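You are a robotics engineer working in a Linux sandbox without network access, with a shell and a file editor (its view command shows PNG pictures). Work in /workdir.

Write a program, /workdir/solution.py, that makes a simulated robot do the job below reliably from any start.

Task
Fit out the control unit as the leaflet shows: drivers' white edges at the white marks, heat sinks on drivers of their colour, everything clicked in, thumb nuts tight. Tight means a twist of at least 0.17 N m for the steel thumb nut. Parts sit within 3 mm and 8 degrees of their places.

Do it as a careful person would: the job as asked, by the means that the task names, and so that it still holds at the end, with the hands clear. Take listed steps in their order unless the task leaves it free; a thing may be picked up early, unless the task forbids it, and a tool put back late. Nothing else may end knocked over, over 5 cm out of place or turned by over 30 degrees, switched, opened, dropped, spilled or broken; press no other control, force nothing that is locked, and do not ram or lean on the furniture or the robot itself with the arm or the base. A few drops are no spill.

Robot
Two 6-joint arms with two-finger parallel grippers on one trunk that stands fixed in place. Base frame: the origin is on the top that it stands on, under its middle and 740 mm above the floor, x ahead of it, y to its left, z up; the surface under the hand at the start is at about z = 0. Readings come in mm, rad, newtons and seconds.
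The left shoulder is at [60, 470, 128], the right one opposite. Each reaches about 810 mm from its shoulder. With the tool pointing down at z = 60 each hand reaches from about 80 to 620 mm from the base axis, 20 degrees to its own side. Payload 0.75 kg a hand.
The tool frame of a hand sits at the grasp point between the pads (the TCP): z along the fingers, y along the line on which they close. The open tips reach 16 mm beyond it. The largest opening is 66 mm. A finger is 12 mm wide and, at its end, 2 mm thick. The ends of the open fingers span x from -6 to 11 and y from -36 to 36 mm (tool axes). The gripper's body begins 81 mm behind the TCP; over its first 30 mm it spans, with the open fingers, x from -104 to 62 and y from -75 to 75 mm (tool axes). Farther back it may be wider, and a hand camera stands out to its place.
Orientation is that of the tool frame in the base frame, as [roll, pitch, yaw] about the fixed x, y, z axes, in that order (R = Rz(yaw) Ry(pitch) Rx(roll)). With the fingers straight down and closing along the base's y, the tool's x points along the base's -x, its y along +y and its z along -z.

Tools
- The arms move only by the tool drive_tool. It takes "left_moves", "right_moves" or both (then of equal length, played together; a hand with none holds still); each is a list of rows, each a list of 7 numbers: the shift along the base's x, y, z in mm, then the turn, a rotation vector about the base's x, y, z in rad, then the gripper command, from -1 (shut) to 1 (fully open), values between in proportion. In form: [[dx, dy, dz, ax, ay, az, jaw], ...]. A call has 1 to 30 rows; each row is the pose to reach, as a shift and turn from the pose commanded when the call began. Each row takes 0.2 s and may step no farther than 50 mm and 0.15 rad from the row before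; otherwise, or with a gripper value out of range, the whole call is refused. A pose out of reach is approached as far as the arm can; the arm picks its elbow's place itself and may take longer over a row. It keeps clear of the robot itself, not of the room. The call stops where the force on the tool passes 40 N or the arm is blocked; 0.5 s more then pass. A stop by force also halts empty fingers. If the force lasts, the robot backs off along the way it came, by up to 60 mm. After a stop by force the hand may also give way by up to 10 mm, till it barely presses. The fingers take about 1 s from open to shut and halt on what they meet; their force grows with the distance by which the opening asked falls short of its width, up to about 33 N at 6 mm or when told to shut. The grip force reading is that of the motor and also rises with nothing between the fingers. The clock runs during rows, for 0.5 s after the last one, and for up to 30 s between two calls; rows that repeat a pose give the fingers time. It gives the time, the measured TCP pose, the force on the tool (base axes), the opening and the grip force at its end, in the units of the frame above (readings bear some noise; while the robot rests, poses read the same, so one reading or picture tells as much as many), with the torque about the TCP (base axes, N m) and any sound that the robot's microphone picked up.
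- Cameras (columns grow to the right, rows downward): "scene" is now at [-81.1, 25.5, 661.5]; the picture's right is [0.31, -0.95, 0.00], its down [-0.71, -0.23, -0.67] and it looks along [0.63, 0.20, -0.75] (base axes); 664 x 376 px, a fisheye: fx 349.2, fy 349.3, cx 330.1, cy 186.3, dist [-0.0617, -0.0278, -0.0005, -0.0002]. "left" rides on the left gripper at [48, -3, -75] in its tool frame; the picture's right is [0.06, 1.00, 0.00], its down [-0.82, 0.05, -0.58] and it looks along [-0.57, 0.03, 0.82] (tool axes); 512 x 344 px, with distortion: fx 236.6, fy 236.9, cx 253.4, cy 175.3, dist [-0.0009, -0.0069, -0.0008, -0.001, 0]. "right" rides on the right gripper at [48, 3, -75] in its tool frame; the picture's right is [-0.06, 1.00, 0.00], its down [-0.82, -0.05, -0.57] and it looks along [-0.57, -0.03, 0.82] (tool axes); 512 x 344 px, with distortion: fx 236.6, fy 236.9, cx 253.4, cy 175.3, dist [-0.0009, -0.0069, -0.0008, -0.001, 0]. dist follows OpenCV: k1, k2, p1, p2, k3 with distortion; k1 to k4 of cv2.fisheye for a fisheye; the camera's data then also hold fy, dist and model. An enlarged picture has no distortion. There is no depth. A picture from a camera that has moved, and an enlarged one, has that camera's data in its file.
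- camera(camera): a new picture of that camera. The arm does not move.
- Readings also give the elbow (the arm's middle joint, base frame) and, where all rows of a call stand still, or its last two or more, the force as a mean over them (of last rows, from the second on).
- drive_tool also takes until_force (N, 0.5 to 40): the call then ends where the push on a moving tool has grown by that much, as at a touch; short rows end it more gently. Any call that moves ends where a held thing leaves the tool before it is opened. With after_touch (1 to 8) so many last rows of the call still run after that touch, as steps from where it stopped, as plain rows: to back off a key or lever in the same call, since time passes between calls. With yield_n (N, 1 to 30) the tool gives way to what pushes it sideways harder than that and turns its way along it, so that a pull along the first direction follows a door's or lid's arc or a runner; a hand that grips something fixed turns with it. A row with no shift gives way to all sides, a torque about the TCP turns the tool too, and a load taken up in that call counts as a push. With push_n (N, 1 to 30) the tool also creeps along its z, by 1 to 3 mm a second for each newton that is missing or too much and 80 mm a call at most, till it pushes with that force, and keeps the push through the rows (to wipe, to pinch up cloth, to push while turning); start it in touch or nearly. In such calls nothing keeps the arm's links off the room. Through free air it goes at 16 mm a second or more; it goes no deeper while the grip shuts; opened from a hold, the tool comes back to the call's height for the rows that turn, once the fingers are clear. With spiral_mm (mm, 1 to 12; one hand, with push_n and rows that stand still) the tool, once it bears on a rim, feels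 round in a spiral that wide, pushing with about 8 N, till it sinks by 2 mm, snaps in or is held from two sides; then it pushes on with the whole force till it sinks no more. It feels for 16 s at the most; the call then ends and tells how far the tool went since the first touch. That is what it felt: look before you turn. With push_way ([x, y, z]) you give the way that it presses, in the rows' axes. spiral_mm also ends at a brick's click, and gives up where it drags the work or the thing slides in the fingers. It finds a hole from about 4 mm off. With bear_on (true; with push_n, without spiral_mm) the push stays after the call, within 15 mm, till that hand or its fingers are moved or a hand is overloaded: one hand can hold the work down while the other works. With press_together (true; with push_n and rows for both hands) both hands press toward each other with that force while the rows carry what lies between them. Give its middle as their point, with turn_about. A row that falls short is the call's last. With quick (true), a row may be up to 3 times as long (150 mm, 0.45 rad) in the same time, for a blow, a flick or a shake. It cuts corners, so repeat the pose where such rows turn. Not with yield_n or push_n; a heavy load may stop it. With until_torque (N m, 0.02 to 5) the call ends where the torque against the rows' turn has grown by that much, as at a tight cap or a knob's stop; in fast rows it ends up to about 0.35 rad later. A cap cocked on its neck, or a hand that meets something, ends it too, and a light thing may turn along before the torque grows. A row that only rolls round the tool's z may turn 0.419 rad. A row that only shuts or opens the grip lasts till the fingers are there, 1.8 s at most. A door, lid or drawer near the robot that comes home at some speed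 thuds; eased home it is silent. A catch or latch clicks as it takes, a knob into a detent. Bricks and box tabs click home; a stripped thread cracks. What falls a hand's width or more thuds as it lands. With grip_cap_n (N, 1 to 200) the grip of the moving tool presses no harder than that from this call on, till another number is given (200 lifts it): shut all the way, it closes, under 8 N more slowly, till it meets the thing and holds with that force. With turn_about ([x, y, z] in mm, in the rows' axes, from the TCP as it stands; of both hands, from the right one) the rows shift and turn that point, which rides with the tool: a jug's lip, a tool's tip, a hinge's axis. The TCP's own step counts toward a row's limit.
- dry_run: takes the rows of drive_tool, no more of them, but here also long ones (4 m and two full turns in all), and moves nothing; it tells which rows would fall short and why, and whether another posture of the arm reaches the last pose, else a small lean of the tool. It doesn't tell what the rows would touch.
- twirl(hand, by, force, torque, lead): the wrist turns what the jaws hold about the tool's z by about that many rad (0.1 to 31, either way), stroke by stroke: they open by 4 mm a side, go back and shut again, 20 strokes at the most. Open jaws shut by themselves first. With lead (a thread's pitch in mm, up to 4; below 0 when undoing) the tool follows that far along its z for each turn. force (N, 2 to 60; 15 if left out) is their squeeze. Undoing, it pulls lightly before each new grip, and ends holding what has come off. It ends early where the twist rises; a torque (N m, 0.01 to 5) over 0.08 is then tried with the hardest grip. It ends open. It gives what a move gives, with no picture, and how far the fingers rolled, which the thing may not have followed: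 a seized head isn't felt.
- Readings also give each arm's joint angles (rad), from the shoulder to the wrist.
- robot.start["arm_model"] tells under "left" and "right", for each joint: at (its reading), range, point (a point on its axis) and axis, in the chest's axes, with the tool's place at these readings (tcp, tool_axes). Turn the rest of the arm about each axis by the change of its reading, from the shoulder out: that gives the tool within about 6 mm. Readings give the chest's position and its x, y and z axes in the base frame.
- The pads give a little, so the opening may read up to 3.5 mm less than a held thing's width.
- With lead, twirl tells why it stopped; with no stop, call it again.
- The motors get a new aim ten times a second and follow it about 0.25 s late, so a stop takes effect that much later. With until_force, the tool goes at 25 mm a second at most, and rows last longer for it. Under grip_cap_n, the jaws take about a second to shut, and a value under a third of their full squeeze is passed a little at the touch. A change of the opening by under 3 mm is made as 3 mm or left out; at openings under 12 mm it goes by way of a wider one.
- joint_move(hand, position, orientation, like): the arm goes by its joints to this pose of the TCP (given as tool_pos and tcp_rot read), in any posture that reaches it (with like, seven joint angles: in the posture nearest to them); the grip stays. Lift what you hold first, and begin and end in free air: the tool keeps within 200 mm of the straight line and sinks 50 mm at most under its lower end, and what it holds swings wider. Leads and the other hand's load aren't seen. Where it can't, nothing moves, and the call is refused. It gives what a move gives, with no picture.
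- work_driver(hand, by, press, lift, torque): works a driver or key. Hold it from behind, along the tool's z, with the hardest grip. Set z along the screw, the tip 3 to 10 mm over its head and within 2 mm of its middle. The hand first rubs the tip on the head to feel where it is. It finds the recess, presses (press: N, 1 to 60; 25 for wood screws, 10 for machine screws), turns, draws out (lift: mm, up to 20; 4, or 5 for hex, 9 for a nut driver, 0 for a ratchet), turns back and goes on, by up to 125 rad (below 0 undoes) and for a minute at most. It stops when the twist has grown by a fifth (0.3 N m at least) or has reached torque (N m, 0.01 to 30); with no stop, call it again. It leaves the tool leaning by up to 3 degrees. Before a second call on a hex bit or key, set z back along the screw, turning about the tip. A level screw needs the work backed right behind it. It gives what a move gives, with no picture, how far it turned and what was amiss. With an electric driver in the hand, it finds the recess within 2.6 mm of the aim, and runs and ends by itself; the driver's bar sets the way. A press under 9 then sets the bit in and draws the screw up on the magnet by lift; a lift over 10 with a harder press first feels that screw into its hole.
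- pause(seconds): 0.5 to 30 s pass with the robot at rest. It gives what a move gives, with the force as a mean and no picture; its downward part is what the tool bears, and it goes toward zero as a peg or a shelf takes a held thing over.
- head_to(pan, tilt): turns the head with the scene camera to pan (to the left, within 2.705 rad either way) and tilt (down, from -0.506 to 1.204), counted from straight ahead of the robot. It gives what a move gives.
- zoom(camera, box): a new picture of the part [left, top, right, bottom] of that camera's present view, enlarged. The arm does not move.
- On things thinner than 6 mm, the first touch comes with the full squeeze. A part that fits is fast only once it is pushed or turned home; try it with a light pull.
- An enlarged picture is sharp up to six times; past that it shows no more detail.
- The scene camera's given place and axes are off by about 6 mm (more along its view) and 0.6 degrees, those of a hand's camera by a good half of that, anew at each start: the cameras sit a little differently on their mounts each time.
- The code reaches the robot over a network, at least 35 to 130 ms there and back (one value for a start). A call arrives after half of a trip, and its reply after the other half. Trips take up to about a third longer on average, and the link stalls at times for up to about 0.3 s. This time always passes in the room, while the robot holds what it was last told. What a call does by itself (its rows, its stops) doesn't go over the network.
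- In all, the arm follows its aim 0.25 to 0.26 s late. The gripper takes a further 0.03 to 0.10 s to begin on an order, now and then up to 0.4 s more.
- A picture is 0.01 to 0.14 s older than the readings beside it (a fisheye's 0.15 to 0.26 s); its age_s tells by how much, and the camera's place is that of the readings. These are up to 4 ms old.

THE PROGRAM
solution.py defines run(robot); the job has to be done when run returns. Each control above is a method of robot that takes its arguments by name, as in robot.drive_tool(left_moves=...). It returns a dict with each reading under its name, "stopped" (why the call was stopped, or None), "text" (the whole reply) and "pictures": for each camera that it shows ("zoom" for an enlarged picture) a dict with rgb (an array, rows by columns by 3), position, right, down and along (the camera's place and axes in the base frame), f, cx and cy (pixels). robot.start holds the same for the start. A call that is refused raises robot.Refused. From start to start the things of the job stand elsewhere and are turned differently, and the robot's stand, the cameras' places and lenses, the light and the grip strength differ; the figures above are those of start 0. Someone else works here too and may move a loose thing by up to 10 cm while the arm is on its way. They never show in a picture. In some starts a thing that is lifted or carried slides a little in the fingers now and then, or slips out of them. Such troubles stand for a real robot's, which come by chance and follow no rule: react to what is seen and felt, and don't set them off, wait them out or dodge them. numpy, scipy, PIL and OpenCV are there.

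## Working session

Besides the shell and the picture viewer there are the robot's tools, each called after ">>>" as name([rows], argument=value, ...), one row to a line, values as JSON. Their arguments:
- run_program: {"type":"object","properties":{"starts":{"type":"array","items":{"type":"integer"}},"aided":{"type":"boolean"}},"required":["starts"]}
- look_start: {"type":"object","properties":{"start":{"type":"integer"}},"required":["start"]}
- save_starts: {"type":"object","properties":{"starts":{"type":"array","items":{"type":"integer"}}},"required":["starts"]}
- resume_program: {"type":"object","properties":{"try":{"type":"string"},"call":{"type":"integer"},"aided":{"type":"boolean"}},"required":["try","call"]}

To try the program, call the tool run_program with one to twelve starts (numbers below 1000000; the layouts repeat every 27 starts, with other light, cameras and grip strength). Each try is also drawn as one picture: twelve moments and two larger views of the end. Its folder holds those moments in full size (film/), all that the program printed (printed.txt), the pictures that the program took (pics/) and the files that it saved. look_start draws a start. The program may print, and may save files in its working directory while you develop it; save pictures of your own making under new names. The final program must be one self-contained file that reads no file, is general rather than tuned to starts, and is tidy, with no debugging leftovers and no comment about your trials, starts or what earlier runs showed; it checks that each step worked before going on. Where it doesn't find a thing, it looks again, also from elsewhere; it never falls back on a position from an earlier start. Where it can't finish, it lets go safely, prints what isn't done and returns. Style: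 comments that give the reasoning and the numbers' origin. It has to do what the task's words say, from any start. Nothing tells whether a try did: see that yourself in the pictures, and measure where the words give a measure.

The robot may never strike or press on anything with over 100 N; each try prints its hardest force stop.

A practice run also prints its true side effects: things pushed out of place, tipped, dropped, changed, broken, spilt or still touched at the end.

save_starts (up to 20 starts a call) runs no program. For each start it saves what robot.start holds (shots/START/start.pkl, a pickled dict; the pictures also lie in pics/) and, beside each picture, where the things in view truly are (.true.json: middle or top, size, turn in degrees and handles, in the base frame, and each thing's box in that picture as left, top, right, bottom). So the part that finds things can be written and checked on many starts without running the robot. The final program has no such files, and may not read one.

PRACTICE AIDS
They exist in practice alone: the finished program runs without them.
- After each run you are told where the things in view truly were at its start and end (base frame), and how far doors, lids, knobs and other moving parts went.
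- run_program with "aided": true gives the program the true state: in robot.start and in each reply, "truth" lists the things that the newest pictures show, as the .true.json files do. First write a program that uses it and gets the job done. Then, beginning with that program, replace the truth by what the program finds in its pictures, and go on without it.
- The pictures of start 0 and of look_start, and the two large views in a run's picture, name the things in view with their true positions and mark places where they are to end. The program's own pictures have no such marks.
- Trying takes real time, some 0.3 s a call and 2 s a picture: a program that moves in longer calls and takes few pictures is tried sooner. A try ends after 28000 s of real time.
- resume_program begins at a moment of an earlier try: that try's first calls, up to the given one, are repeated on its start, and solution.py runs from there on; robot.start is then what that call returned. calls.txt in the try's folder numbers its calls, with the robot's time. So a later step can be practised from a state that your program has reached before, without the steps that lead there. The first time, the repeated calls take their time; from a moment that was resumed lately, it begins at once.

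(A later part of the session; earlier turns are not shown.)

```bash
cd /workdir; cat src/10_* src/20_* src/30_*
```

```text
import collections
import functools
import itertools

import cv2
import numpy as np
from scipy.optimize import least_squares, linear_sum_assignment
from scipy.spatial import ConvexHull
from scipy.spatial.transform import Rotation

# ------------------------------------------------------------------ poses (4 x 4 matrices; mm, rad)

DEG = np.pi / 180
EYE = np.eye(4)
UP = np.array([0.0, 0.0, 1.0])


def pose(R=np.eye(3), p=(0, 0, 0)):
    T = np.eye(4)
    T[:3, :3], T[:3, 3] = R, p
    return T


def shift(x=0.0, y=0.0, z=0.0):
    return pose(p=(x, y, z))


def rx(a):
    c, s = np.cos(a), np.sin(a)
    return np.array([[1, 0, 0], [0, c, -s], [0, s, c]])


def ry(a):
    c, s = np.cos(a), np.sin(a)
    return np.array([[c, 0, s], [0, 1, 0], [-s, 0, c]])


def rz(a):
    c, s = np.cos(a), np.sin(a)
    return np.array([[c, -s, 0], [s, c, 0], [0, 0, 1]])


def inv(T):
    return pose(T[:3, :3].T, -T[:3, :3].T @ T[:3, 3])


def carry(T, points):
    return np.asarray(points, float) @ T[:3, :3].T + T[:3, 3]


def rotvec(R):
    return Rotation.from_matrix(R[:3, :3]).as_rotvec()


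def rotation(w):
    return cv2.Rodrigues(np.asarray(w, float))[0]


def step(x):
    """The pose that shifts by x[:3] and turns by the rotation vector x[3:]."""
    return pose(rotation(x[3:]), x[:3])


def gap(A, B):
    """Shift and rotation vector from pose A to pose B, in A's axes: A @ step(gap(A, B)) is B."""
    D = inv(A) @ B
    return np.r_[D[:3, 3], rotvec(D)]


def norm(v):
    return float(np.linalg.norm(v))


def unit(v):
    return v / (np.linalg.norm(v, axis=-1, keepdims=True) + 1e-12)


def wrap(a):
    return (a + np.pi) % (2 * np.pi) - np.pi


def yaw_of(T):
    return np.arctan2(T[1, 0], T[0, 0])


def flat(x, y, yaw, z=0.0):
    return pose(rz(yaw), (x, y, z))


# ------------------------------------------------------------------ shapes made of convex solids

# Colours of faces that look up, as the cameras show them under neutral light (RGB).
PAINTS = {
    'mat': (88, 112, 124), 'black': (48, 46, 45), 'finger': (30, 30, 30), 'case': (72, 70, 73),
    'pcb': (45, 92, 52), 'white': (225, 220, 208), 'steel': (120, 118, 116), 'brass': (160, 128, 50),
    'red': (190, 42, 36), 'green': (58, 160, 72), 'blue': (35, 80, 180), 'purple': (120, 60, 170),
    'yellow': (222, 182, 32), 'orange': (225, 105, 42), 'hole': (16, 16, 16),
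}
PAINT_NO = {name: i for i, name in enumerate(PAINTS)}
PAINT_RGB = np.array(list(PAINTS.values()), float)


class Solid:
    """The convex hull of some points. A decal is drawn but takes no room."""

    def __init__(self, points, paint, decal=False):
        self.points = np.array(points, float)
        self.paint, self.decal = PAINT_NO[paint], decal
        planes = []
        for e in ConvexHull(self.points).equations:
            if not any(np.abs(e - known).max() < 1e-4 for known in planes):
                planes.append(e)
        self.planes = np.array(planes)
        self.middle = (self.points.min(0) + self.points.max(0)) / 2
        self.radius = np.linalg.norm(self.points - self.middle, axis=1).max()
        on = np.abs(self.points @ self.planes[:, :3].T + self.planes[:, 3]) < 1e-4
        shared = np.triu(on.astype(int) @ on.T.astype(int), 1)
        self.edges = [(a, b, *np.flatnonzero(on[a] & on[b])[:2]) for a, b in np.argwhere(shared >= 2)]


def box(x, y, z, paint, bevel=0.0, decal=False):
    """x, y, z: (low, high), or one number for a width centred on 0."""
    spans = np.array([s if np.ndim(s) else (-s / 2, s / 2) for s in (x, y, z)], float)
    middle, half = spans.mean(1), np.abs(spans[:, 1] - spans[:, 0]) / 2
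    halves = [half - bevel * (1 - axis) for axis in np.eye(3)] if bevel else [half]
    return Solid([middle + h * s for h in halves for s in itertools.product((-1, 1), repeat=3)], paint, decal)


def about(middle, width):
    return middle - width / 2, middle + width / 2


def disc(x, y, width, z, paint, sides=24, decal=False):
    angles = np.arange(sides) * 2 * np.pi / sides
    return Solid([(x + width / 2 * np.cos(a), y + width / 2 * np.sin(a), h) for h in z for a in angles], paint, decal)


class Shape:
    """Solids that move as one, with points sampled along their edges every so many mm."""

    def __init__(self, solids, spacing=0.7):
        self.solids = solids
        corners = np.vstack([s.points for s in solids])
        self.low, self.high = corners.min(0), corners.max(0)
        self.middle, self.radius = (self.low + self.high) / 2, norm(self.high - self.low) / 2
        self.corners = corners[ConvexHull(corners).vertices]
        rows = []
        for k, solid in enumerate(solids):
            for a, b, f, g in solid.edges:
                A, B = solid.points[a], solid.points[b]
                if norm(B - A) > 0.8:
                    n = max(1, round(norm(B - A) / spacing))
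                    rows += [np.r_[A + (B - A) * (i + 0.5) / n, unit(B - A), solid.planes[f, :3], solid.planes[g, :3],
                                   k, a, b] for i in range(n)]
        rows = np.array(rows)
        rows = rows[self.distance(rows[:, :3]) > -0.03]
        self.edge_at, self.edge_way, self.face_a, self.face_b = (rows[:, i:i + 3] for i in (0, 3, 6, 9))
        self.edge_id = rows[:, 12:].astype(int)
        self.edge_sharp = (self.face_a * self.face_b).sum(1) < np.cos(35 * DEG)

    def distance(self, points):
        """Lower bound of each point's distance from the shape, below 0 inside."""
        best = np.full(len(points), np.inf)
        for s in self.solids:
            if not s.decal:
                best = np.minimum(best, (points @ s.planes[:, :3].T + s.planes[:, 3]).max(1))
        return best


def cast(bodies, origin, rays):
    """First hit of each unit ray on the (shape, pose) pairs: depth, paint, normal and number of the body."""
    n = len(rays)
    depth, paint, body = np.full(n, np.inf), np.zeros(n, int), np.full(n, -1)
    normal = np.tile([0.0, 0.0, 1.0], (n, 1))

    def passing(middle, radius, d):
        along = d @ middle
        return (middle @ middle - along * along < radius * radius) & (along > -radius)

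    for k, (shape, T) in enumerate(bodies):
        R = T[:3, :3]
        o = (origin - T[:3, 3]) @ R
        chosen = np.flatnonzero(passing(carry(T, shape.middle) - origin, shape.radius, rays))
        local = rays[chosen] @ R
        for s in shape.solids if len(chosen) else ():
            near = np.flatnonzero(passing(s.middle - o, s.radius, local))
            if not len(near):
                continue
            slope = local[near] @ s.planes[:, :3].T
            t = -(s.planes[:, :3] @ o + s.planes[:, 3]) / np.where(slope == 0, 1e-12, slope)
            entering = np.where(slope < 0, t, -np.inf)
            face = entering.argmax(1)
            enter = entering[np.arange(len(near)), face]
            index = chosen[near]
            hit = (enter < np.where(slope < 0, np.inf, t).min(1)) & (enter > 0) & (enter < depth[index])
            index = index[hit]
            depth[index], paint[index], body[index] = enter[hit], s.paint, k
            normal[index] = s.planes[face[hit], :3] @ R.T
    return depth, paint, normal, body


def shaded(paint, normal):
    """The light comes from above: upright faces show about half as bright as those that look up."""
    return PAINT_RGB[paint] * (0.5 + 0.5 * np.clip(normal[:, 2:], -0.3, 1))


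# ------------------------------------------------------------------ the things of the job
# All sizes were measured from close pictures. A part's origin is the middle of the face that it sits on
# when it is fitted, with z up and x along the unit.

PCB_TOP, POST_TOP, STUD_TOP = 42.2, 76.2, 94.0
BACK_ROW, FRONT_ROW, POST_X = 22.0, -30.0, 95.0
# The leaflet's order, from the unit's -x end.
DRIVER_X = {'red': -54.0, 'green': -18.0, 'blue': 18.0, 'purple': 54.0}
FUSE_X = {'red': -70.0, 'blue': -47.0, 'yellow': -24.0}
RELAY_X = 4.0
BLOCK_X = {'green': 36.0, 'orange': 65.0}
SOCKET_TOP = {'driver': 50.65, 'fuse': 52.15, 'relay': 51.2, 'block': 53.2}
CHIP_TOP, CHIP_Y, BRIDGE_TOP, NUT_TOP = 7.4, 1.5, 8.8, 13.0
SIDES = (-1, 1)


def unit_solids():
    def socket(kind, x, y, width, depth, paint):
        return box(about(x, width), about(y, depth), (PCB_TOP, SOCKET_TOP[kind]), paint)

    solids = [box(210, 130, (6, 37.1), 'case'), box(170, 112.1, (39.6, PCB_TOP), 'pcb'),
              box(10, about(-6, 10), (PCB_TOP, 42.9), 'black'), socket('relay', RELAY_X, FRONT_ROW, 16.2, 28.1, 'white')]
    for x in DRIVER_X.values():
        solids += [socket('driver', x, BACK_ROW, 20, 24, 'black'), box(about(x, 14.3), (4.85, 8.1), (PCB_TOP, 42.4), 'white')]
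    solids += [socket('fuse', x, FRONT_ROW, 9, 22, 'black') for x in FUSE_X.values()]
    solids += [socket('block', x, FRONT_ROW, 14.1, 25.1, colour) for colour, x in BLOCK_X.items()]
    for side in SIDES:
        solids += [box(about(side * POST_X, 16), about(BACK_ROW, 30), (36, POST_TOP), 'case', 0.9),
                   disc(side * POST_X, BACK_ROW, 5.8, (POST_TOP, STUD_TOP), 'white', 12)]
        solids += [disc(side * 80, y, 5, (PCB_TOP, 43.6), 'steel', 10) for y in (-51, 51)]
    return solids


def driver_solids(colour):
    solids = [box(18, (-12.45, 12.5), (4, 5.4), colour), box(16.9, (-12.5, -8.73), (3.99, 5.85), 'white'),
              box(8.9, about(CHIP_Y, 8.9), (5.4, CHIP_TOP), 'black')]
    for side in SIDES:
        solids += [box(about(side * 6.35, 4.3), 23.6, (0, 4), colour)]
        solids += [box(about(side * 6.35, 0.65), about((k - 3.5) * 2.54, 0.65), (-5.8, 0), 'brass') for k in range(8)]
    return solids


def sink_solids(colour):
    return [box(14, 14, (0, 3.6), colour)] + [box(14, about(y, 2.4), (3, 13), colour) for y in (-5.8, 0, 5.8)]


def fuse_solids(colour):
    return [box(4, 18, (0, 11), colour, 0.6), box(5, 19, (10.4, 12.4), colour, 0.3)] + [
        box(0.6, about(side * 4.7, 5.3), (-6.6, 0), 'brass') for side in SIDES]


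def relay_solids(colour):
    return [box(14, 28, (0, 24), colour, 0.8)] + [box(about(side * 3.2, 0.6), about((k - 1.5) * 5.85, 2.6), (-5.8, 0), 'brass')
                                                   for side in SIDES for k in range(4)]


def block_solids(colour):
    return [box(12, 22, (0, 15), colour, 0.8), box(7, 18, (-7.8, 1), colour, 0.5)] + [
        disc(0, y, 3, (14, 15.05), 'white', 8, decal=True) for y in (-7.5, -2.5, 2.5, 7.5)]


def bridge_solids(colour):
    solids, top = [], (BRIDGE_TOP - 1, BRIDGE_TOP + 0.02)
    for s in SIDES:
        solids += [box((s * 28, s * 106), 26, (0, BRIDGE_TOP), colour), disc(s * POST_X, 0, 6.8, top, 'hole', 16, decal=True)]
        for t in SIDES:
            solids += [box((s * 21.9, s * 24.8), (t * 13, t * 24.8), (top[0], 13), colour),
                       box((s * 13, s * 20.5), (t * 21.9, t * 24.8), (top[0], 13), colour)]
    # The plate in the middle, as wedges round its hole.
    ways = [np.array([np.cos(a), np.sin(a)]) for a in np.arange(17) * np.pi / 8]
    for pair in zip(ways, ways[1:]):
        ring = [p for way in pair for p in (17.2 * way, way / np.abs(way).max() * [28, 25])]
        solids.append(Solid([(*p, z) for p in ring for z in (0, BRIDGE_TOP)], colour))
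    return solids


def nut_solids(colour):
    """Its polished sides mirror the mat."""
    return [disc(0, 0, 22.6, (12, NUT_TOP + 0.02), colour, decal=True), disc(0, 0, 23.2, (4.5, 12.5), 'mat'),
            disc(0, 0, 13.5, (0, 5), 'mat', 12), disc(0, 0, 6.45, (12, NUT_TOP + 0.04), 'hole', 16, decal=True)]


def fan_solids(colour):
    return [box(40, 40, (0, 15), colour, 0.4), disc(0, 0, 17.3, (14, 15.02), 'white', decal=True)]


def rack(length, sockets):
    """The parts came in two racks. sockets: x, width, depth, height, and the middles and width of its slots."""
    solids = [box(length, 44.5, (0, 2.5), 'white')]
    for x, width, depth, top, slots, slot in sockets:
        solids += [box(about(x, width), depth, (1, top), 'white')]
        solids += [box(about(x + dx, slot), depth - 4, (top - 1, top + 0.02), 'case', decal=True) for dx in slots]
    return Shape(solids, 1.5)


UNIT = Shape(unit_solids(), 1.5)
RACK_SEATS = [shift(x, 0, 11) for x in (-72, -24, 24, 72)]
DRIVER_RACK = rack(191, [(T[0, 3], 20, 24, 11, (-6.35, 6.35), 2) for T in RACK_SEATS])
FUSE_RACK = rack(237, [(x, 9, 22, 12.5, (0,), 2.5) for x in (-99.5, -61, -22.5)] + [(17.5, 16, 28, 11.5, (-3.2, 3.2), 2.5)]
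                 + [(x, 14, 25, 13.5, (0,), 8.5) for x in (61, 102.5)])
# The leaflet is an A3 board that leans back by 30 degrees; its origin is the middle of its foot.
LEAFLET = Shape([Solid([(x, y, z) for y in (-210, 210) for x, z in ((0, 0), (150, 257), (200, 0))], 'white')], 6)
ARM_BASE = Shape([disc(0, 0, 220, (0, 22), 'case', 12), disc(0, 0, 150, (0, 190), 'case', 12), box((-220, 0), 130, (0, 90), 'case')], 8)
HEAD_POST = Shape([disc(5, 0, 110, (0, 12), 'steel', 12),
                   Solid([(x, y, z) for y in (-40, 40) for x, z in ((-40, 0), (45, 0), (-120, 400), (-40, 400))], 'case')], 8)
LYING = ry(np.pi / 2)


class Part:
    """A part of the job. seat is its place in the unit's frame; T is where it is, None while that is unknown."""

    def __init__(self, kind, colour, solids, seat, turns=2, lying=False):
        self.kind, self.colour, self.name = kind, colour, f'{colour} {kind}'
        self.shape, self.seat, self.lying = Shape(solids(colour), 1.0 if kind == 'bridge' else 0.5), seat, lying
        self.turns = turns      # so many turns about its z leave it looking the same
        self.T, self.fitted = None, False
        self.hints = []                             # places where it may be
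        self.failures = collections.Counter()       # by arm and grasp
        # From this height above its seat it touches nothing yet: 3 mm more than its pins, the studs or the lugs.
        self.lift = 3 + {'bridge': STUD_TOP - POST_TOP, 'nut': STUD_TOP - POST_TOP - BRIDGE_TOP, 'fan': 4.2}.get(kind, -self.shape.low[2])

    def twins(self, T):
        return [T @ pose(rz(2 * np.pi * k / self.turns)) for k in range(self.turns)]

    def turned_like(self, T, like):
        """The same thing as at T, described by the pose that is nearest to like."""
        M = T[:3, :3].T @ like[:3, :3]
        angle, period = np.arctan2(M[1, 0] - M[0, 1], M[0, 0] + M[1, 1]), 2 * np.pi / self.turns
        return T @ pose(rz(angle if self.kind == 'nut' else period * round(angle / period)))

    def resting(self, R, spot):
        """Its pose when it is turned by R and rests on the level of that spot, with its middle over it."""
        middle = R @ self.shape.middle
        return pose(R, (spot[0] - middle[0], spot[1] - middle[1], spot[2] - (self.shape.corners @ R[2]).min()))

    def usual_poses(self, spot):
        yaws = np.arange(0, 360 / (1 if self.lying else self.turns), 6 if self.kind == 'bridge' else 15) * DEG
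        return [self.resting(rz(yaw) @ (LYING if self.lying else np.eye(3)), spot) for yaw in yaws]

    def any_poses(self, spot):
        """Rotations some 25 degrees apart."""
        ups = [(0, 0), (np.pi, 0)] + [(lean * DEG, a) for lean, n in ((25, 6), (55, 10), (90, 12), (135, 8))
                                      for a in np.arange(0, 2 * np.pi / self.turns - 0.01, 2 * np.pi / n)]
        return [self.resting(rz(yaw) @ ry(lean) @ rz(a), spot) for lean, a in ups for yaw in np.arange(0, 360, 24) * DEG]


def spot_under(place, unit_pose):
    """The spot on the table, or on the unit's board, under a place."""
    on_unit = (np.abs(carry(inv(unit_pose), place)[:2]) < UNIT.high[:2]).all()
    return np.array([place[0], place[1], PCB_TOP * on_unit])


def parts_in_order():
    """The leaflet's steps 2 to 9."""
    on_driver, on_bridge = SOCKET_TOP['driver'] + CHIP_TOP, POST_TOP + BRIDGE_TOP
    return [
        *(Part('driver', c, driver_solids, shift(x, BACK_ROW, SOCKET_TOP['driver']), 1) for c, x in DRIVER_X.items()),
        *(Part('sink', c, sink_solids, shift(x, BACK_ROW + CHIP_Y, on_driver)) for c, x in DRIVER_X.items()),
        *(Part('fuse', c, fuse_solids, shift(x, FRONT_ROW, SOCKET_TOP['fuse']), lying=True) for c, x in FUSE_X.items()),
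        Part('relay', 'white', relay_solids, shift(RELAY_X, FRONT_ROW, SOCKET_TOP['relay']), lying=True),
        *(Part('block', c, block_solids, shift(x, FRONT_ROW, SOCKET_TOP['block']), lying=True) for c, x in BLOCK_X.items()),
        Part('bridge', 'orange', bridge_solids, shift(0, BACK_ROW, POST_TOP)),
        *(Part('nut', 'steel', nut_solids, shift(side * POST_X, BACK_ROW, on_bridge), 12) for side in SIDES),
        Part('fan', 'black', fan_solids, shift(0, BACK_ROW, on_bridge), 4)]


# ------------------------------------------------------------------ the hand, in its tool frame

TIP = np.array([3.3, 0.0, 16.0])        # the middle between the fingers' ends, which are 10 mm wide


def finger_solids(opening):
    """Each finger is an A-frame. From its end, the inner face falls back by 0.10 mm a mm and the outer by 0.46."""
    solids = []
    for side in SIDES:
        def prism(*corners):
            return Solid([(x, side * (opening / 2 + y), z) for x, z in corners
                          for y in (0.103 * (16 - max(z, -34)), 1.8 + 0.455 * (16 - max(z, -34)))], 'finger')

        solids += [prism((3.3, 16), (8.3, 16), (17.9, -34), (8.2, -34), (2, -1.5)),
                   prism((3.3, 16), (-1.7, 16), (-20.1, -34), (-9.9, -34), (2, -1.5)),
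                   prism((17.9, -34), (8.2, -34), (19, -58), (27, -60), (29, -52), (27, -46)),
                   prism((-20.1, -34), (-9.9, -34), (-18, -58), (-28, -58)), prism((-27, -56), (26, -56), (22, -70), (-22, -70))]
    return solids


@functools.cache
def fingers(opening):
    return Shape(finger_solids(opening), 0.7)


# Rail, camera, empty camera mount and wrist, each a little larger than it shows in pictures.
HAND_BODY = Shape([box((-28, 30), 152, (-112, -68), 'black'), box((25, 64), 40, (-115, -64), 'black'),
                   box((-105, -20), 56, (-140, -80), 'black'), box(70, 84, (-235, -112), 'black')], 8)


@functools.cache
def hand_points(opening):
    """Points on the fingers, and on the rest of the hand."""
    on_fingers = fingers(2).edge_at[::5]
    return on_fingers + np.outer(np.sign(on_fingers[:, 1]), [0, opening / 2 - 1, 0]), HAND_BODY.edge_at
```

```bash
cd /workdir; cat src/40_* src/45_*
```

```text
# ------------------------------------------------------------------ fitting shapes to pictures

# On log colours: shadows change all three channels alike, so brightness counts less than hue.
HUE_FIRST = 1.5 * np.eye(3) - np.full((3, 3), 1.0 / 3)


class View:
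    """A picture without distortion and the pose T of its camera (x right, y down, z along the view).

    tint is the camera's colour cast; the exposure is the picture's own, and the mat in it tells that.
    """

    def __init__(self, picture, T, tint=None):
        self.rgb = cv2.GaussianBlur(picture['rgb'].astype(np.float32), (0, 0), 0.8)
        self.height, self.width = self.rgb.shape[:2]
        self.f, self.centre, self.T = picture['f'], np.array([picture['cx'], picture['cy']]), T
        cast_on_mat = np.log(self.rgb[::6, ::6].reshape(-1, 3) + 1) - np.log(PAINT_RGB[0])
        level = cast_on_mat.mean(1)
        hue = cast_on_mat - level[:, None]
        if tint is None:
            tint = np.zeros(3)
            for width in (0.2, 0.15, 0.1, 0.06, 0.04):
                weight = np.exp(-((hue - tint) ** 2).sum(1) / width ** 2) * (level > -0.6)
                tint = weight @ hue / (weight.sum() + 1e-9)
        on_mat = (np.linalg.norm(hue - tint, axis=1) < 0.06) & (level > -0.7)
        self.tint, self.gain = tint, np.exp(tint + (np.percentile(level[on_mat], 65) if on_mat.mean() > 0.03 else 0.1))

    @property
    def origin(self):
        return self.T[:3, 3]

    def project(self, points):
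        X = (points - self.origin) @ self.T[:3, :3]
        return self.centre + self.f * X[..., :2] / np.maximum(X[..., 2:], 1e-3)

    def rays(self, pixels):
        return unit(np.c_[(pixels - self.centre) / self.f, np.ones(len(pixels))]) @ self.T[:3, :3].T

    def inside(self, pixels, border=0.0):
        return ((pixels >= border) & (pixels <= [self.width - 1 - border, self.height - 1 - border])).all(-1)

    def scale(self, point):
        """Pixels per mm at that point."""
        return self.f / max(1.0, (point - self.origin) @ self.T[:3, 2])

    def sample(self, pixels, image=None):
        pixels = np.asarray(pixels, np.float32)
        return cv2.remap(self.rgb if image is None else image, pixels[..., 0], pixels[..., 1], cv2.INTER_LINEAR,
                         borderMode=cv2.BORDER_REPLICATE)


class Outline:
    """The edge points of a shape at pose T that a view should show, and the colour step expected at each."""

    def __init__(self, view, shape, T, others=(), most=700, blind=()):
        R = T[:3, :3]
        P = carry(T, shape.edge_at)
        sight = (P - view.origin) @ R
        front_a, front_b = (sight * shape.face_a).sum(1) < 0, (sight * shape.face_b).sum(1) < 0
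        drawn = (front_a != front_b) | (front_a & shape.edge_sharp)
        index = np.flatnonzero(drawn & view.inside(view.project(P), 4) & ((P - view.origin) @ view.T[:3, 2] > 10))
        index = index[np.linspace(0, len(index) - 1, min(len(index), 2 * most)).astype(int)]
        P, n = P[index], len(index)
        at = view.project(P)
        along = unit(view.project(P + 0.1 * shape.edge_way[index] @ R.T) - at)
        across = np.c_[-along[:, 1], along[:, 0]]
        # One ray at the edge tells whether it is hidden; one to each side tells what it separates.
        rays = view.rays(np.vstack([at, at + 1.5 * across, at - 1.5 * across]))
        depth, paint, normal, body = cast([(shape, T), *others], view.origin, rays)
        colour = np.log(shaded(paint, normal) + 10)
        a, b = slice(n, 2 * n), slice(2 * n, None)
        self.crease = (paint[a] == paint[b]) & (body[a] == body[b])
        keep = (depth[:n] > np.linalg.norm(P - view.origin, axis=1) - 0.15) & ((body[a] == 0) | (body[b] == 0))
        keep &= ~self.crease | ((normal[a] * normal[b]).sum(1) < 0.85)
        # Where the outline of what hides the shape is itself unsure, stay a few pixels away from it.
        if blind and n:
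            for side in (-6, 6):
                for way in (across, along):
                    keep &= cast(blind, view.origin, view.rays(at + side * way))[0] > np.linalg.norm(P - view.origin, axis=1) + 3
        self.index, self.points, self.across = index[keep], shape.edge_at[index[keep]], across[keep]
        self.crease, self.change = self.crease[keep], ((colour[a] - colour[b]) @ HUE_FIRST)[keep]
        self.rim = ((body[a] == 0) != (body[b] == 0))[keep]

    def match(self, view, T, reach):
        """Looks up to reach pixels across each edge for its colour step: pixel, offset and strength (0 to 1)."""
        at = view.project(carry(T, self.points))
        stride = max(1.0, reach / 12)
        count = int(np.ceil(reach / stride)) + 2
        offsets = np.arange(-count, count + 1) * stride
        line = view.sample(at[:, None] + offsets[:, None] * self.across[:, None])
        rise = ((line[:, 2:] - line[:, :-2]) / (line.mean(1, keepdims=True) + 10)) @ HUE_FIRST
        size = np.linalg.norm(rise, axis=2)
        answer = (rise * unit(self.change)[:, None]).sum(2)
        answer *= np.clip(answer / (size + 1e-6) * 1.4, 0, 1)
        # Which of two faces of one colour is the brighter depends on the lamps: either sign counts there.
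        unsigned = self.crease | (np.linalg.norm(self.change, axis=1) < 0.15)
        answer[unsigned] = size[unsigned]
        enough = np.where(unsigned, 0.12, np.clip(0.3 * np.linalg.norm(self.change, axis=1), 0.08, 0.3))[:, None]
        before, mid, after = answer[:, :-2], answer[:, 1:-1], answer[:, 2:]
        offsets = offsets[2:-2]
        merit = np.tanh(mid / enough) * ((mid >= before) & (mid > after)) * np.exp(-0.7 * (offsets / reach) ** 2)
        rows, k = np.arange(len(at)), merit.argmax(1)
        before, mid, after = before[rows, k], mid[rows, k], after[rows, k]
        fine = np.clip(0.5 * (before - after) / np.minimum(before - 2 * mid + after, -1e-6), -1, 1)
        strength = np.tanh(np.maximum(mid - 0.02, 0) / enough[:, 0]) * (merit[rows, k] > 0)
        return at, offsets[k] + fine * stride, strength


def pixel_slopes(view, T, points, across):
    """How far each edge moves across itself in the picture for a small step of the pose T."""
    X = (carry(T, points) - view.origin) @ view.T[:3, :3]
    slope = np.c_[across, -(across * X[:, :2]).sum(1) / X[:, 2]] * (view.f / X[:, 2:])
    slope = slope @ view.T[:3, :3].T @ T[:3, :3]
    return np.c_[slope, np.cross(points, slope)]


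class Fit:
    """A pose T, the share of the expected edges found there, their number, and T's information matrix."""

    def __init__(self, T, score=0.0, count=0, info=np.zeros((6, 6))):
        self.T, self.score, self.count, self.info = T, score, count, info


def stiffness(sigmas, axes=np.eye(3)):
    """Information matrix of spreads (3 in mm, 3 in degrees) that are given along the rows of axes."""
    A = np.kron(np.eye(2), axes)
    return A.T @ np.diag(1 / (np.array(sigmas, float) * [1, 1, 1, DEG, DEG, DEG]) ** 2) @ A


def adjoint(T):
    """Takes a small step in the axes of pose T to the same motion as a step of the frame that T is given in."""
    R = T[:3, :3]
    return np.block([[R, np.cross(T[:3, 3], R.T).T], [np.zeros((3, 3)), R]])


def fit(view, shape, T, prior, reach=2.0, others=(), blind=(), expected=None, most=700):
    """Pulls the shape's edges onto the picture's, from up to reach mm away.

    prior is an information matrix in the shape's axes that ties the pose to expected (T if left out).
    """
    expected = T if expected is None else expected
    reach = float(np.clip(reach * view.scale(carry(T, shape.middle)), 3, 60))
    reaches = [reach]
    while reaches[-1] > 2.5:
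        reaches.append(max(2.5, reaches[-1] * 0.6))
    for reach in reaches + [2.0]:
        outline = Outline(view, shape, T, others, most, blind)
        if len(outline.points) < 12:
            return Fit(T)
        at, offset, strength = outline.match(view, T, reach)
        # Creases of bevels lie close together and mislead from afar; neighbouring points err alike,
        # so all together count as some 60 independent ones.
        trust = np.where(outline.crease, 0.15 if reach > 5 else 0.5, 1.0)
        spread = max(0.4, reach / 5)
        for _ in range(4):
            miss = offset + ((at - view.project(carry(T, outline.points))) * outline.across).sum(1)
            weight = trust * strength / (1 + (miss / (1.5 * spread)) ** 2) ** 2 * min(1, 60 / len(miss)) / spread ** 2
            J = pixel_slopes(view, T, outline.points, outline.across)
            info = J.T @ (J * weight[:, None])
            T = T @ step(np.linalg.solve(info + prior, J.T @ (weight * miss) + prior @ gap(T, expected)))
    score = (trust * np.minimum(1, 1.5 * strength) * np.exp(-(miss / 1.2) ** 2)).sum() / trust.sum()
    return Fit(T, score, len(miss), info)


# ------------------------------------------------------------------ searching for shapes by their colours

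# How bright a face may be, against its paint: one that looks up, and one that is upright or in a shadow.
SHADES = np.array([[0.62, 0.8, 1.0, 1.25], [0.28, 0.4, 0.56, 0.78]])
EDGE_WORTH = 0.6        # mm2 of the right colour that each cell along a right edge is worth, per mm of its length


def likeness(colours, gain):
    """How well each colour fits each paint, lit and shaded, from 0 to 1: shape (..., paints, 2)."""
    expected = np.log(np.minimum(255, PAINT_RGB[:, None, None] * SHADES[..., None] * gain) + 12).reshape(-1, 3)
    grey = np.ones(3) / np.sqrt(3)
    hue = expected - np.log(gain)
    hue -= hue.mean(1, keepdims=True)
    strength = np.linalg.norm(hue, axis=1, keepdims=True)
    along = unit(hue + [1e-3, 0, -1e-3])
    # Gloss washes a colour out but hardly shifts its hue, hence the wider spread along it.
    axes = np.stack([along / (0.06 + 0.25 * strength), np.cross(grey, along) / (0.06 + 0.08 * strength),
                     np.broadcast_to(grey / 0.35, along.shape)], 1).astype(np.float32)
    centres, costs = (axes @ expected[..., None]).astype(np.float32), []
    for some in np.array_split(np.log(colours.reshape(-1, 3).astype(np.float32) + 12), colours.size // 12000 + 1):
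        miss = axes @ some.T - centres
        costs.append((miss * miss).sum(1).reshape(2 * len(PAINTS), SHADES.shape[1], -1).min(1).T)
    return np.exp(-np.vstack(costs) / 2).reshape(*colours.shape[:-1], len(PAINTS), 2)


def grown(mask, cells):
    size = 2 * int(round(cells)) + 1
    return cv2.dilate(mask.astype(np.uint8), cv2.getStructuringElement(cv2.MORPH_ELLIPSE, (size, size))) > 0


def ridges(image, least):
    """How clearly an image of log colours shows an edge, from 0 to 1, for each of 6 directions."""
    gx, gy = (cv2.Sobel(image.astype(np.float32), cv2.CV_32F, *order, scale=0.25) for order in ((1, 0), (0, 1)))
    size, angle = np.sqrt((gx * gx + gy * gy).mean(2)), np.arctan2(2 * (gx * gy).sum(2), (gx * gx - gy * gy).sum(2))
    return [np.clip(size / least - 0.4, 0, 1) * np.maximum(np.cos(angle - k * np.pi / 3), 0) ** 2 for k in range(6)]


def drawing(paint, normal, body):
    """An image in which all faces differ."""
    return np.dstack([np.log(PAINT_RGB[paint]), normal, 0.5 * (body >= 0)])


class Patch:
    """A square of cells round a point of a view, and for each paint what a cell gains from being of that paint
    rather than the mat or one of the known bodies, whose places may be off by doubt mm.

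    Colours don't tell white on white or green on green. With edges, those that no known body has gain too.
    """

    def __init__(self, view, centre, radius, spread, known, doubt, edges):
        self.view, self.centre, self.cell = view, centre, max(radius / 20, (radius + spread) / 70)
        self.half, self.rim = int((radius + spread) / self.cell) + 4, int(radius / self.cell) + 3
        sight = unit(centre - view.origin)
        right = unit(np.cross(view.T[:3, 1], sight))
        k = np.arange(-self.half, self.half + 1) * self.cell
        self.points = centre + k[None, :, None] * right + k[:, None, None] * np.cross(sight, right)
        self.rays = unit(self.points - view.origin)
        at = view.project(self.points)
        blur = 0.35 * self.cell * view.scale(centre)
        colours = np.mean([view.sample(at + blur * np.array(corner)) for corner in itertools.product((-1, 0, 1), repeat=2)], 0)
        like = likeness(colours, view.gain)
        depth, paint, normal, body = (a.reshape(len(k), len(k), *a.shape[1:]) for a in cast(known, view.origin, self.rays.reshape(-1, 3)))
        ground = like[..., 0, :].max(2)
        for p in np.unique(paint[body >= 0]):
            ground = np.maximum(ground, like[..., p, :].max(2) * grown((paint == p) & (body >= 0), doubt / self.cell))
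        self.open = view.inside(at) & ~grown(depth < norm(centre - view.origin) - radius, 1)
        self.gain = (like - ground[..., None, None]) * self.open[..., None, None]
        self.edges = []
        if edges:
            for seen, expected in zip(ridges(np.log(colours + 10), 0.08), ridges(drawing(paint, normal, body), 0.05)):
                new = seen * self.open * np.where(grown(expected > 0.3, 1), 0.25, 1)
                self.edges.append(cv2.GaussianBlur(cv2.dilate(new, np.ones((3, 3))), (0, 0), 1) - 0.12)

    def stencil(self, shape, T, window):
        """Weights on the gains: the shape's faces and edges, and against them its main paint in a band outside it."""
        rays = self.rays[window]
        _, paint, normal, body = (a.reshape(*rays.shape[:2], *a.shape[1:]) for a in cast([(shape, T)], self.view.origin, rays.reshape(-1, 3)))
        face = np.where(body < 0, -1, 2 * paint + (normal[..., 2] < 0.55))
        gain, inside = self.gain.reshape(*self.open.shape, -1), face >= 0
        beyond = -np.clip(self.gain[..., shape.solids[0].paint, :].max(2), 0, 1)
        layers = [(gain[..., f], face == f) for f in np.unique(face[inside])] + [(beyond, grown(inside, 3) & ~grown(inside, 0.6))]
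        if self.edges:
            layers += [(seen, EDGE_WORTH / self.cell * drawn) for seen, drawn in zip(self.edges, ridges(drawing(paint, normal, body), 0.15))]
        return layers, inside

    def best_place(self, shape, T, level):
        """Slides the shape, which T has at the patch's centre, to where it gains most: gain (mm2) and pose."""
        window = (slice(self.half - self.rim, self.half + self.rim + 1),) * 2
        total = sum(cv2.matchTemplate(np.ascontiguousarray(gain, np.float32), mask.astype(np.float32), cv2.TM_CCORR)
                    for gain, mask in self.stencil(shape, T, window)[0])
        row, column = np.unravel_index(total.argmax(), total.shape)
        way = self.points[row + self.rim, column + self.rim] - self.view.origin
        way = way * ((self.centre - self.view.origin)[2] / way[2] if level else 1)
        return total.max() * self.cell ** 2, shift(*(self.view.origin + way - self.centre)) @ T

    def judge(self, shape, T):
        """The gain (mm2) of the shape at T, and its share of the shape's visible area."""
        layers, inside = self.stencil(shape, T, (slice(None),) * 2)
        total = sum((gain * mask).sum() for gain, mask in layers)
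        return total * self.cell ** 2, total / max((inside & self.open).sum(), 0.3 * inside.sum(), 1)


def merit(found):
    return found.gain * (0.05 + found.score)


def locate(view, shape, guesses, spread, sigmas, known=(), blind=(), doubt=3.0, level=True, tries=4, edges=False):
    """The best fit of a shape that lies within spread mm of one of the guesses, which share their place.

    sigmas say how far the edges may pull it from there, in the base frame's axes. With level, it is slid along
    the table rather than across the view. The fit also carries the gain and share of its colours.
    """
    known = [*known, *blind]
    centre = carry(guesses[0], shape.middle)
    for spread in [spread] + [shape.radius / 3] * bool(spread > 0.1 * norm(centre - view.origin)):
        patch, found = Patch(view, centre, shape.radius, spread, known, doubt, edges), []
        for T in guesses:
            lift = np.array([0, 0, carry(T, shape.middle)[2] - centre[2]]) * level
            sight = unit(centre - view.origin)
            along = sight * lift[2] / min(sight[2], -0.2)
            found.append(patch.best_place(shape, shift(*(centre + along - carry(T, shape.middle))) @ T, level))
        found.sort(key=lambda entry: -entry[0])
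        centre = carry(found[0][1], shape.middle)
        guesses = [T for _, T in found[:max(12, len(found) // 8)]]
    fits = []
    for _, T in found[:tries]:
        prior = stiffness(sigmas, T[:3, :3])
        result = fit(view, shape, T, prior, 2.5 * patch.cell, known, blind, most=250)
        result.gain, result.share = patch.judge(shape, result.T)
        fits.append(result)
    return max(fits, key=merit)
```

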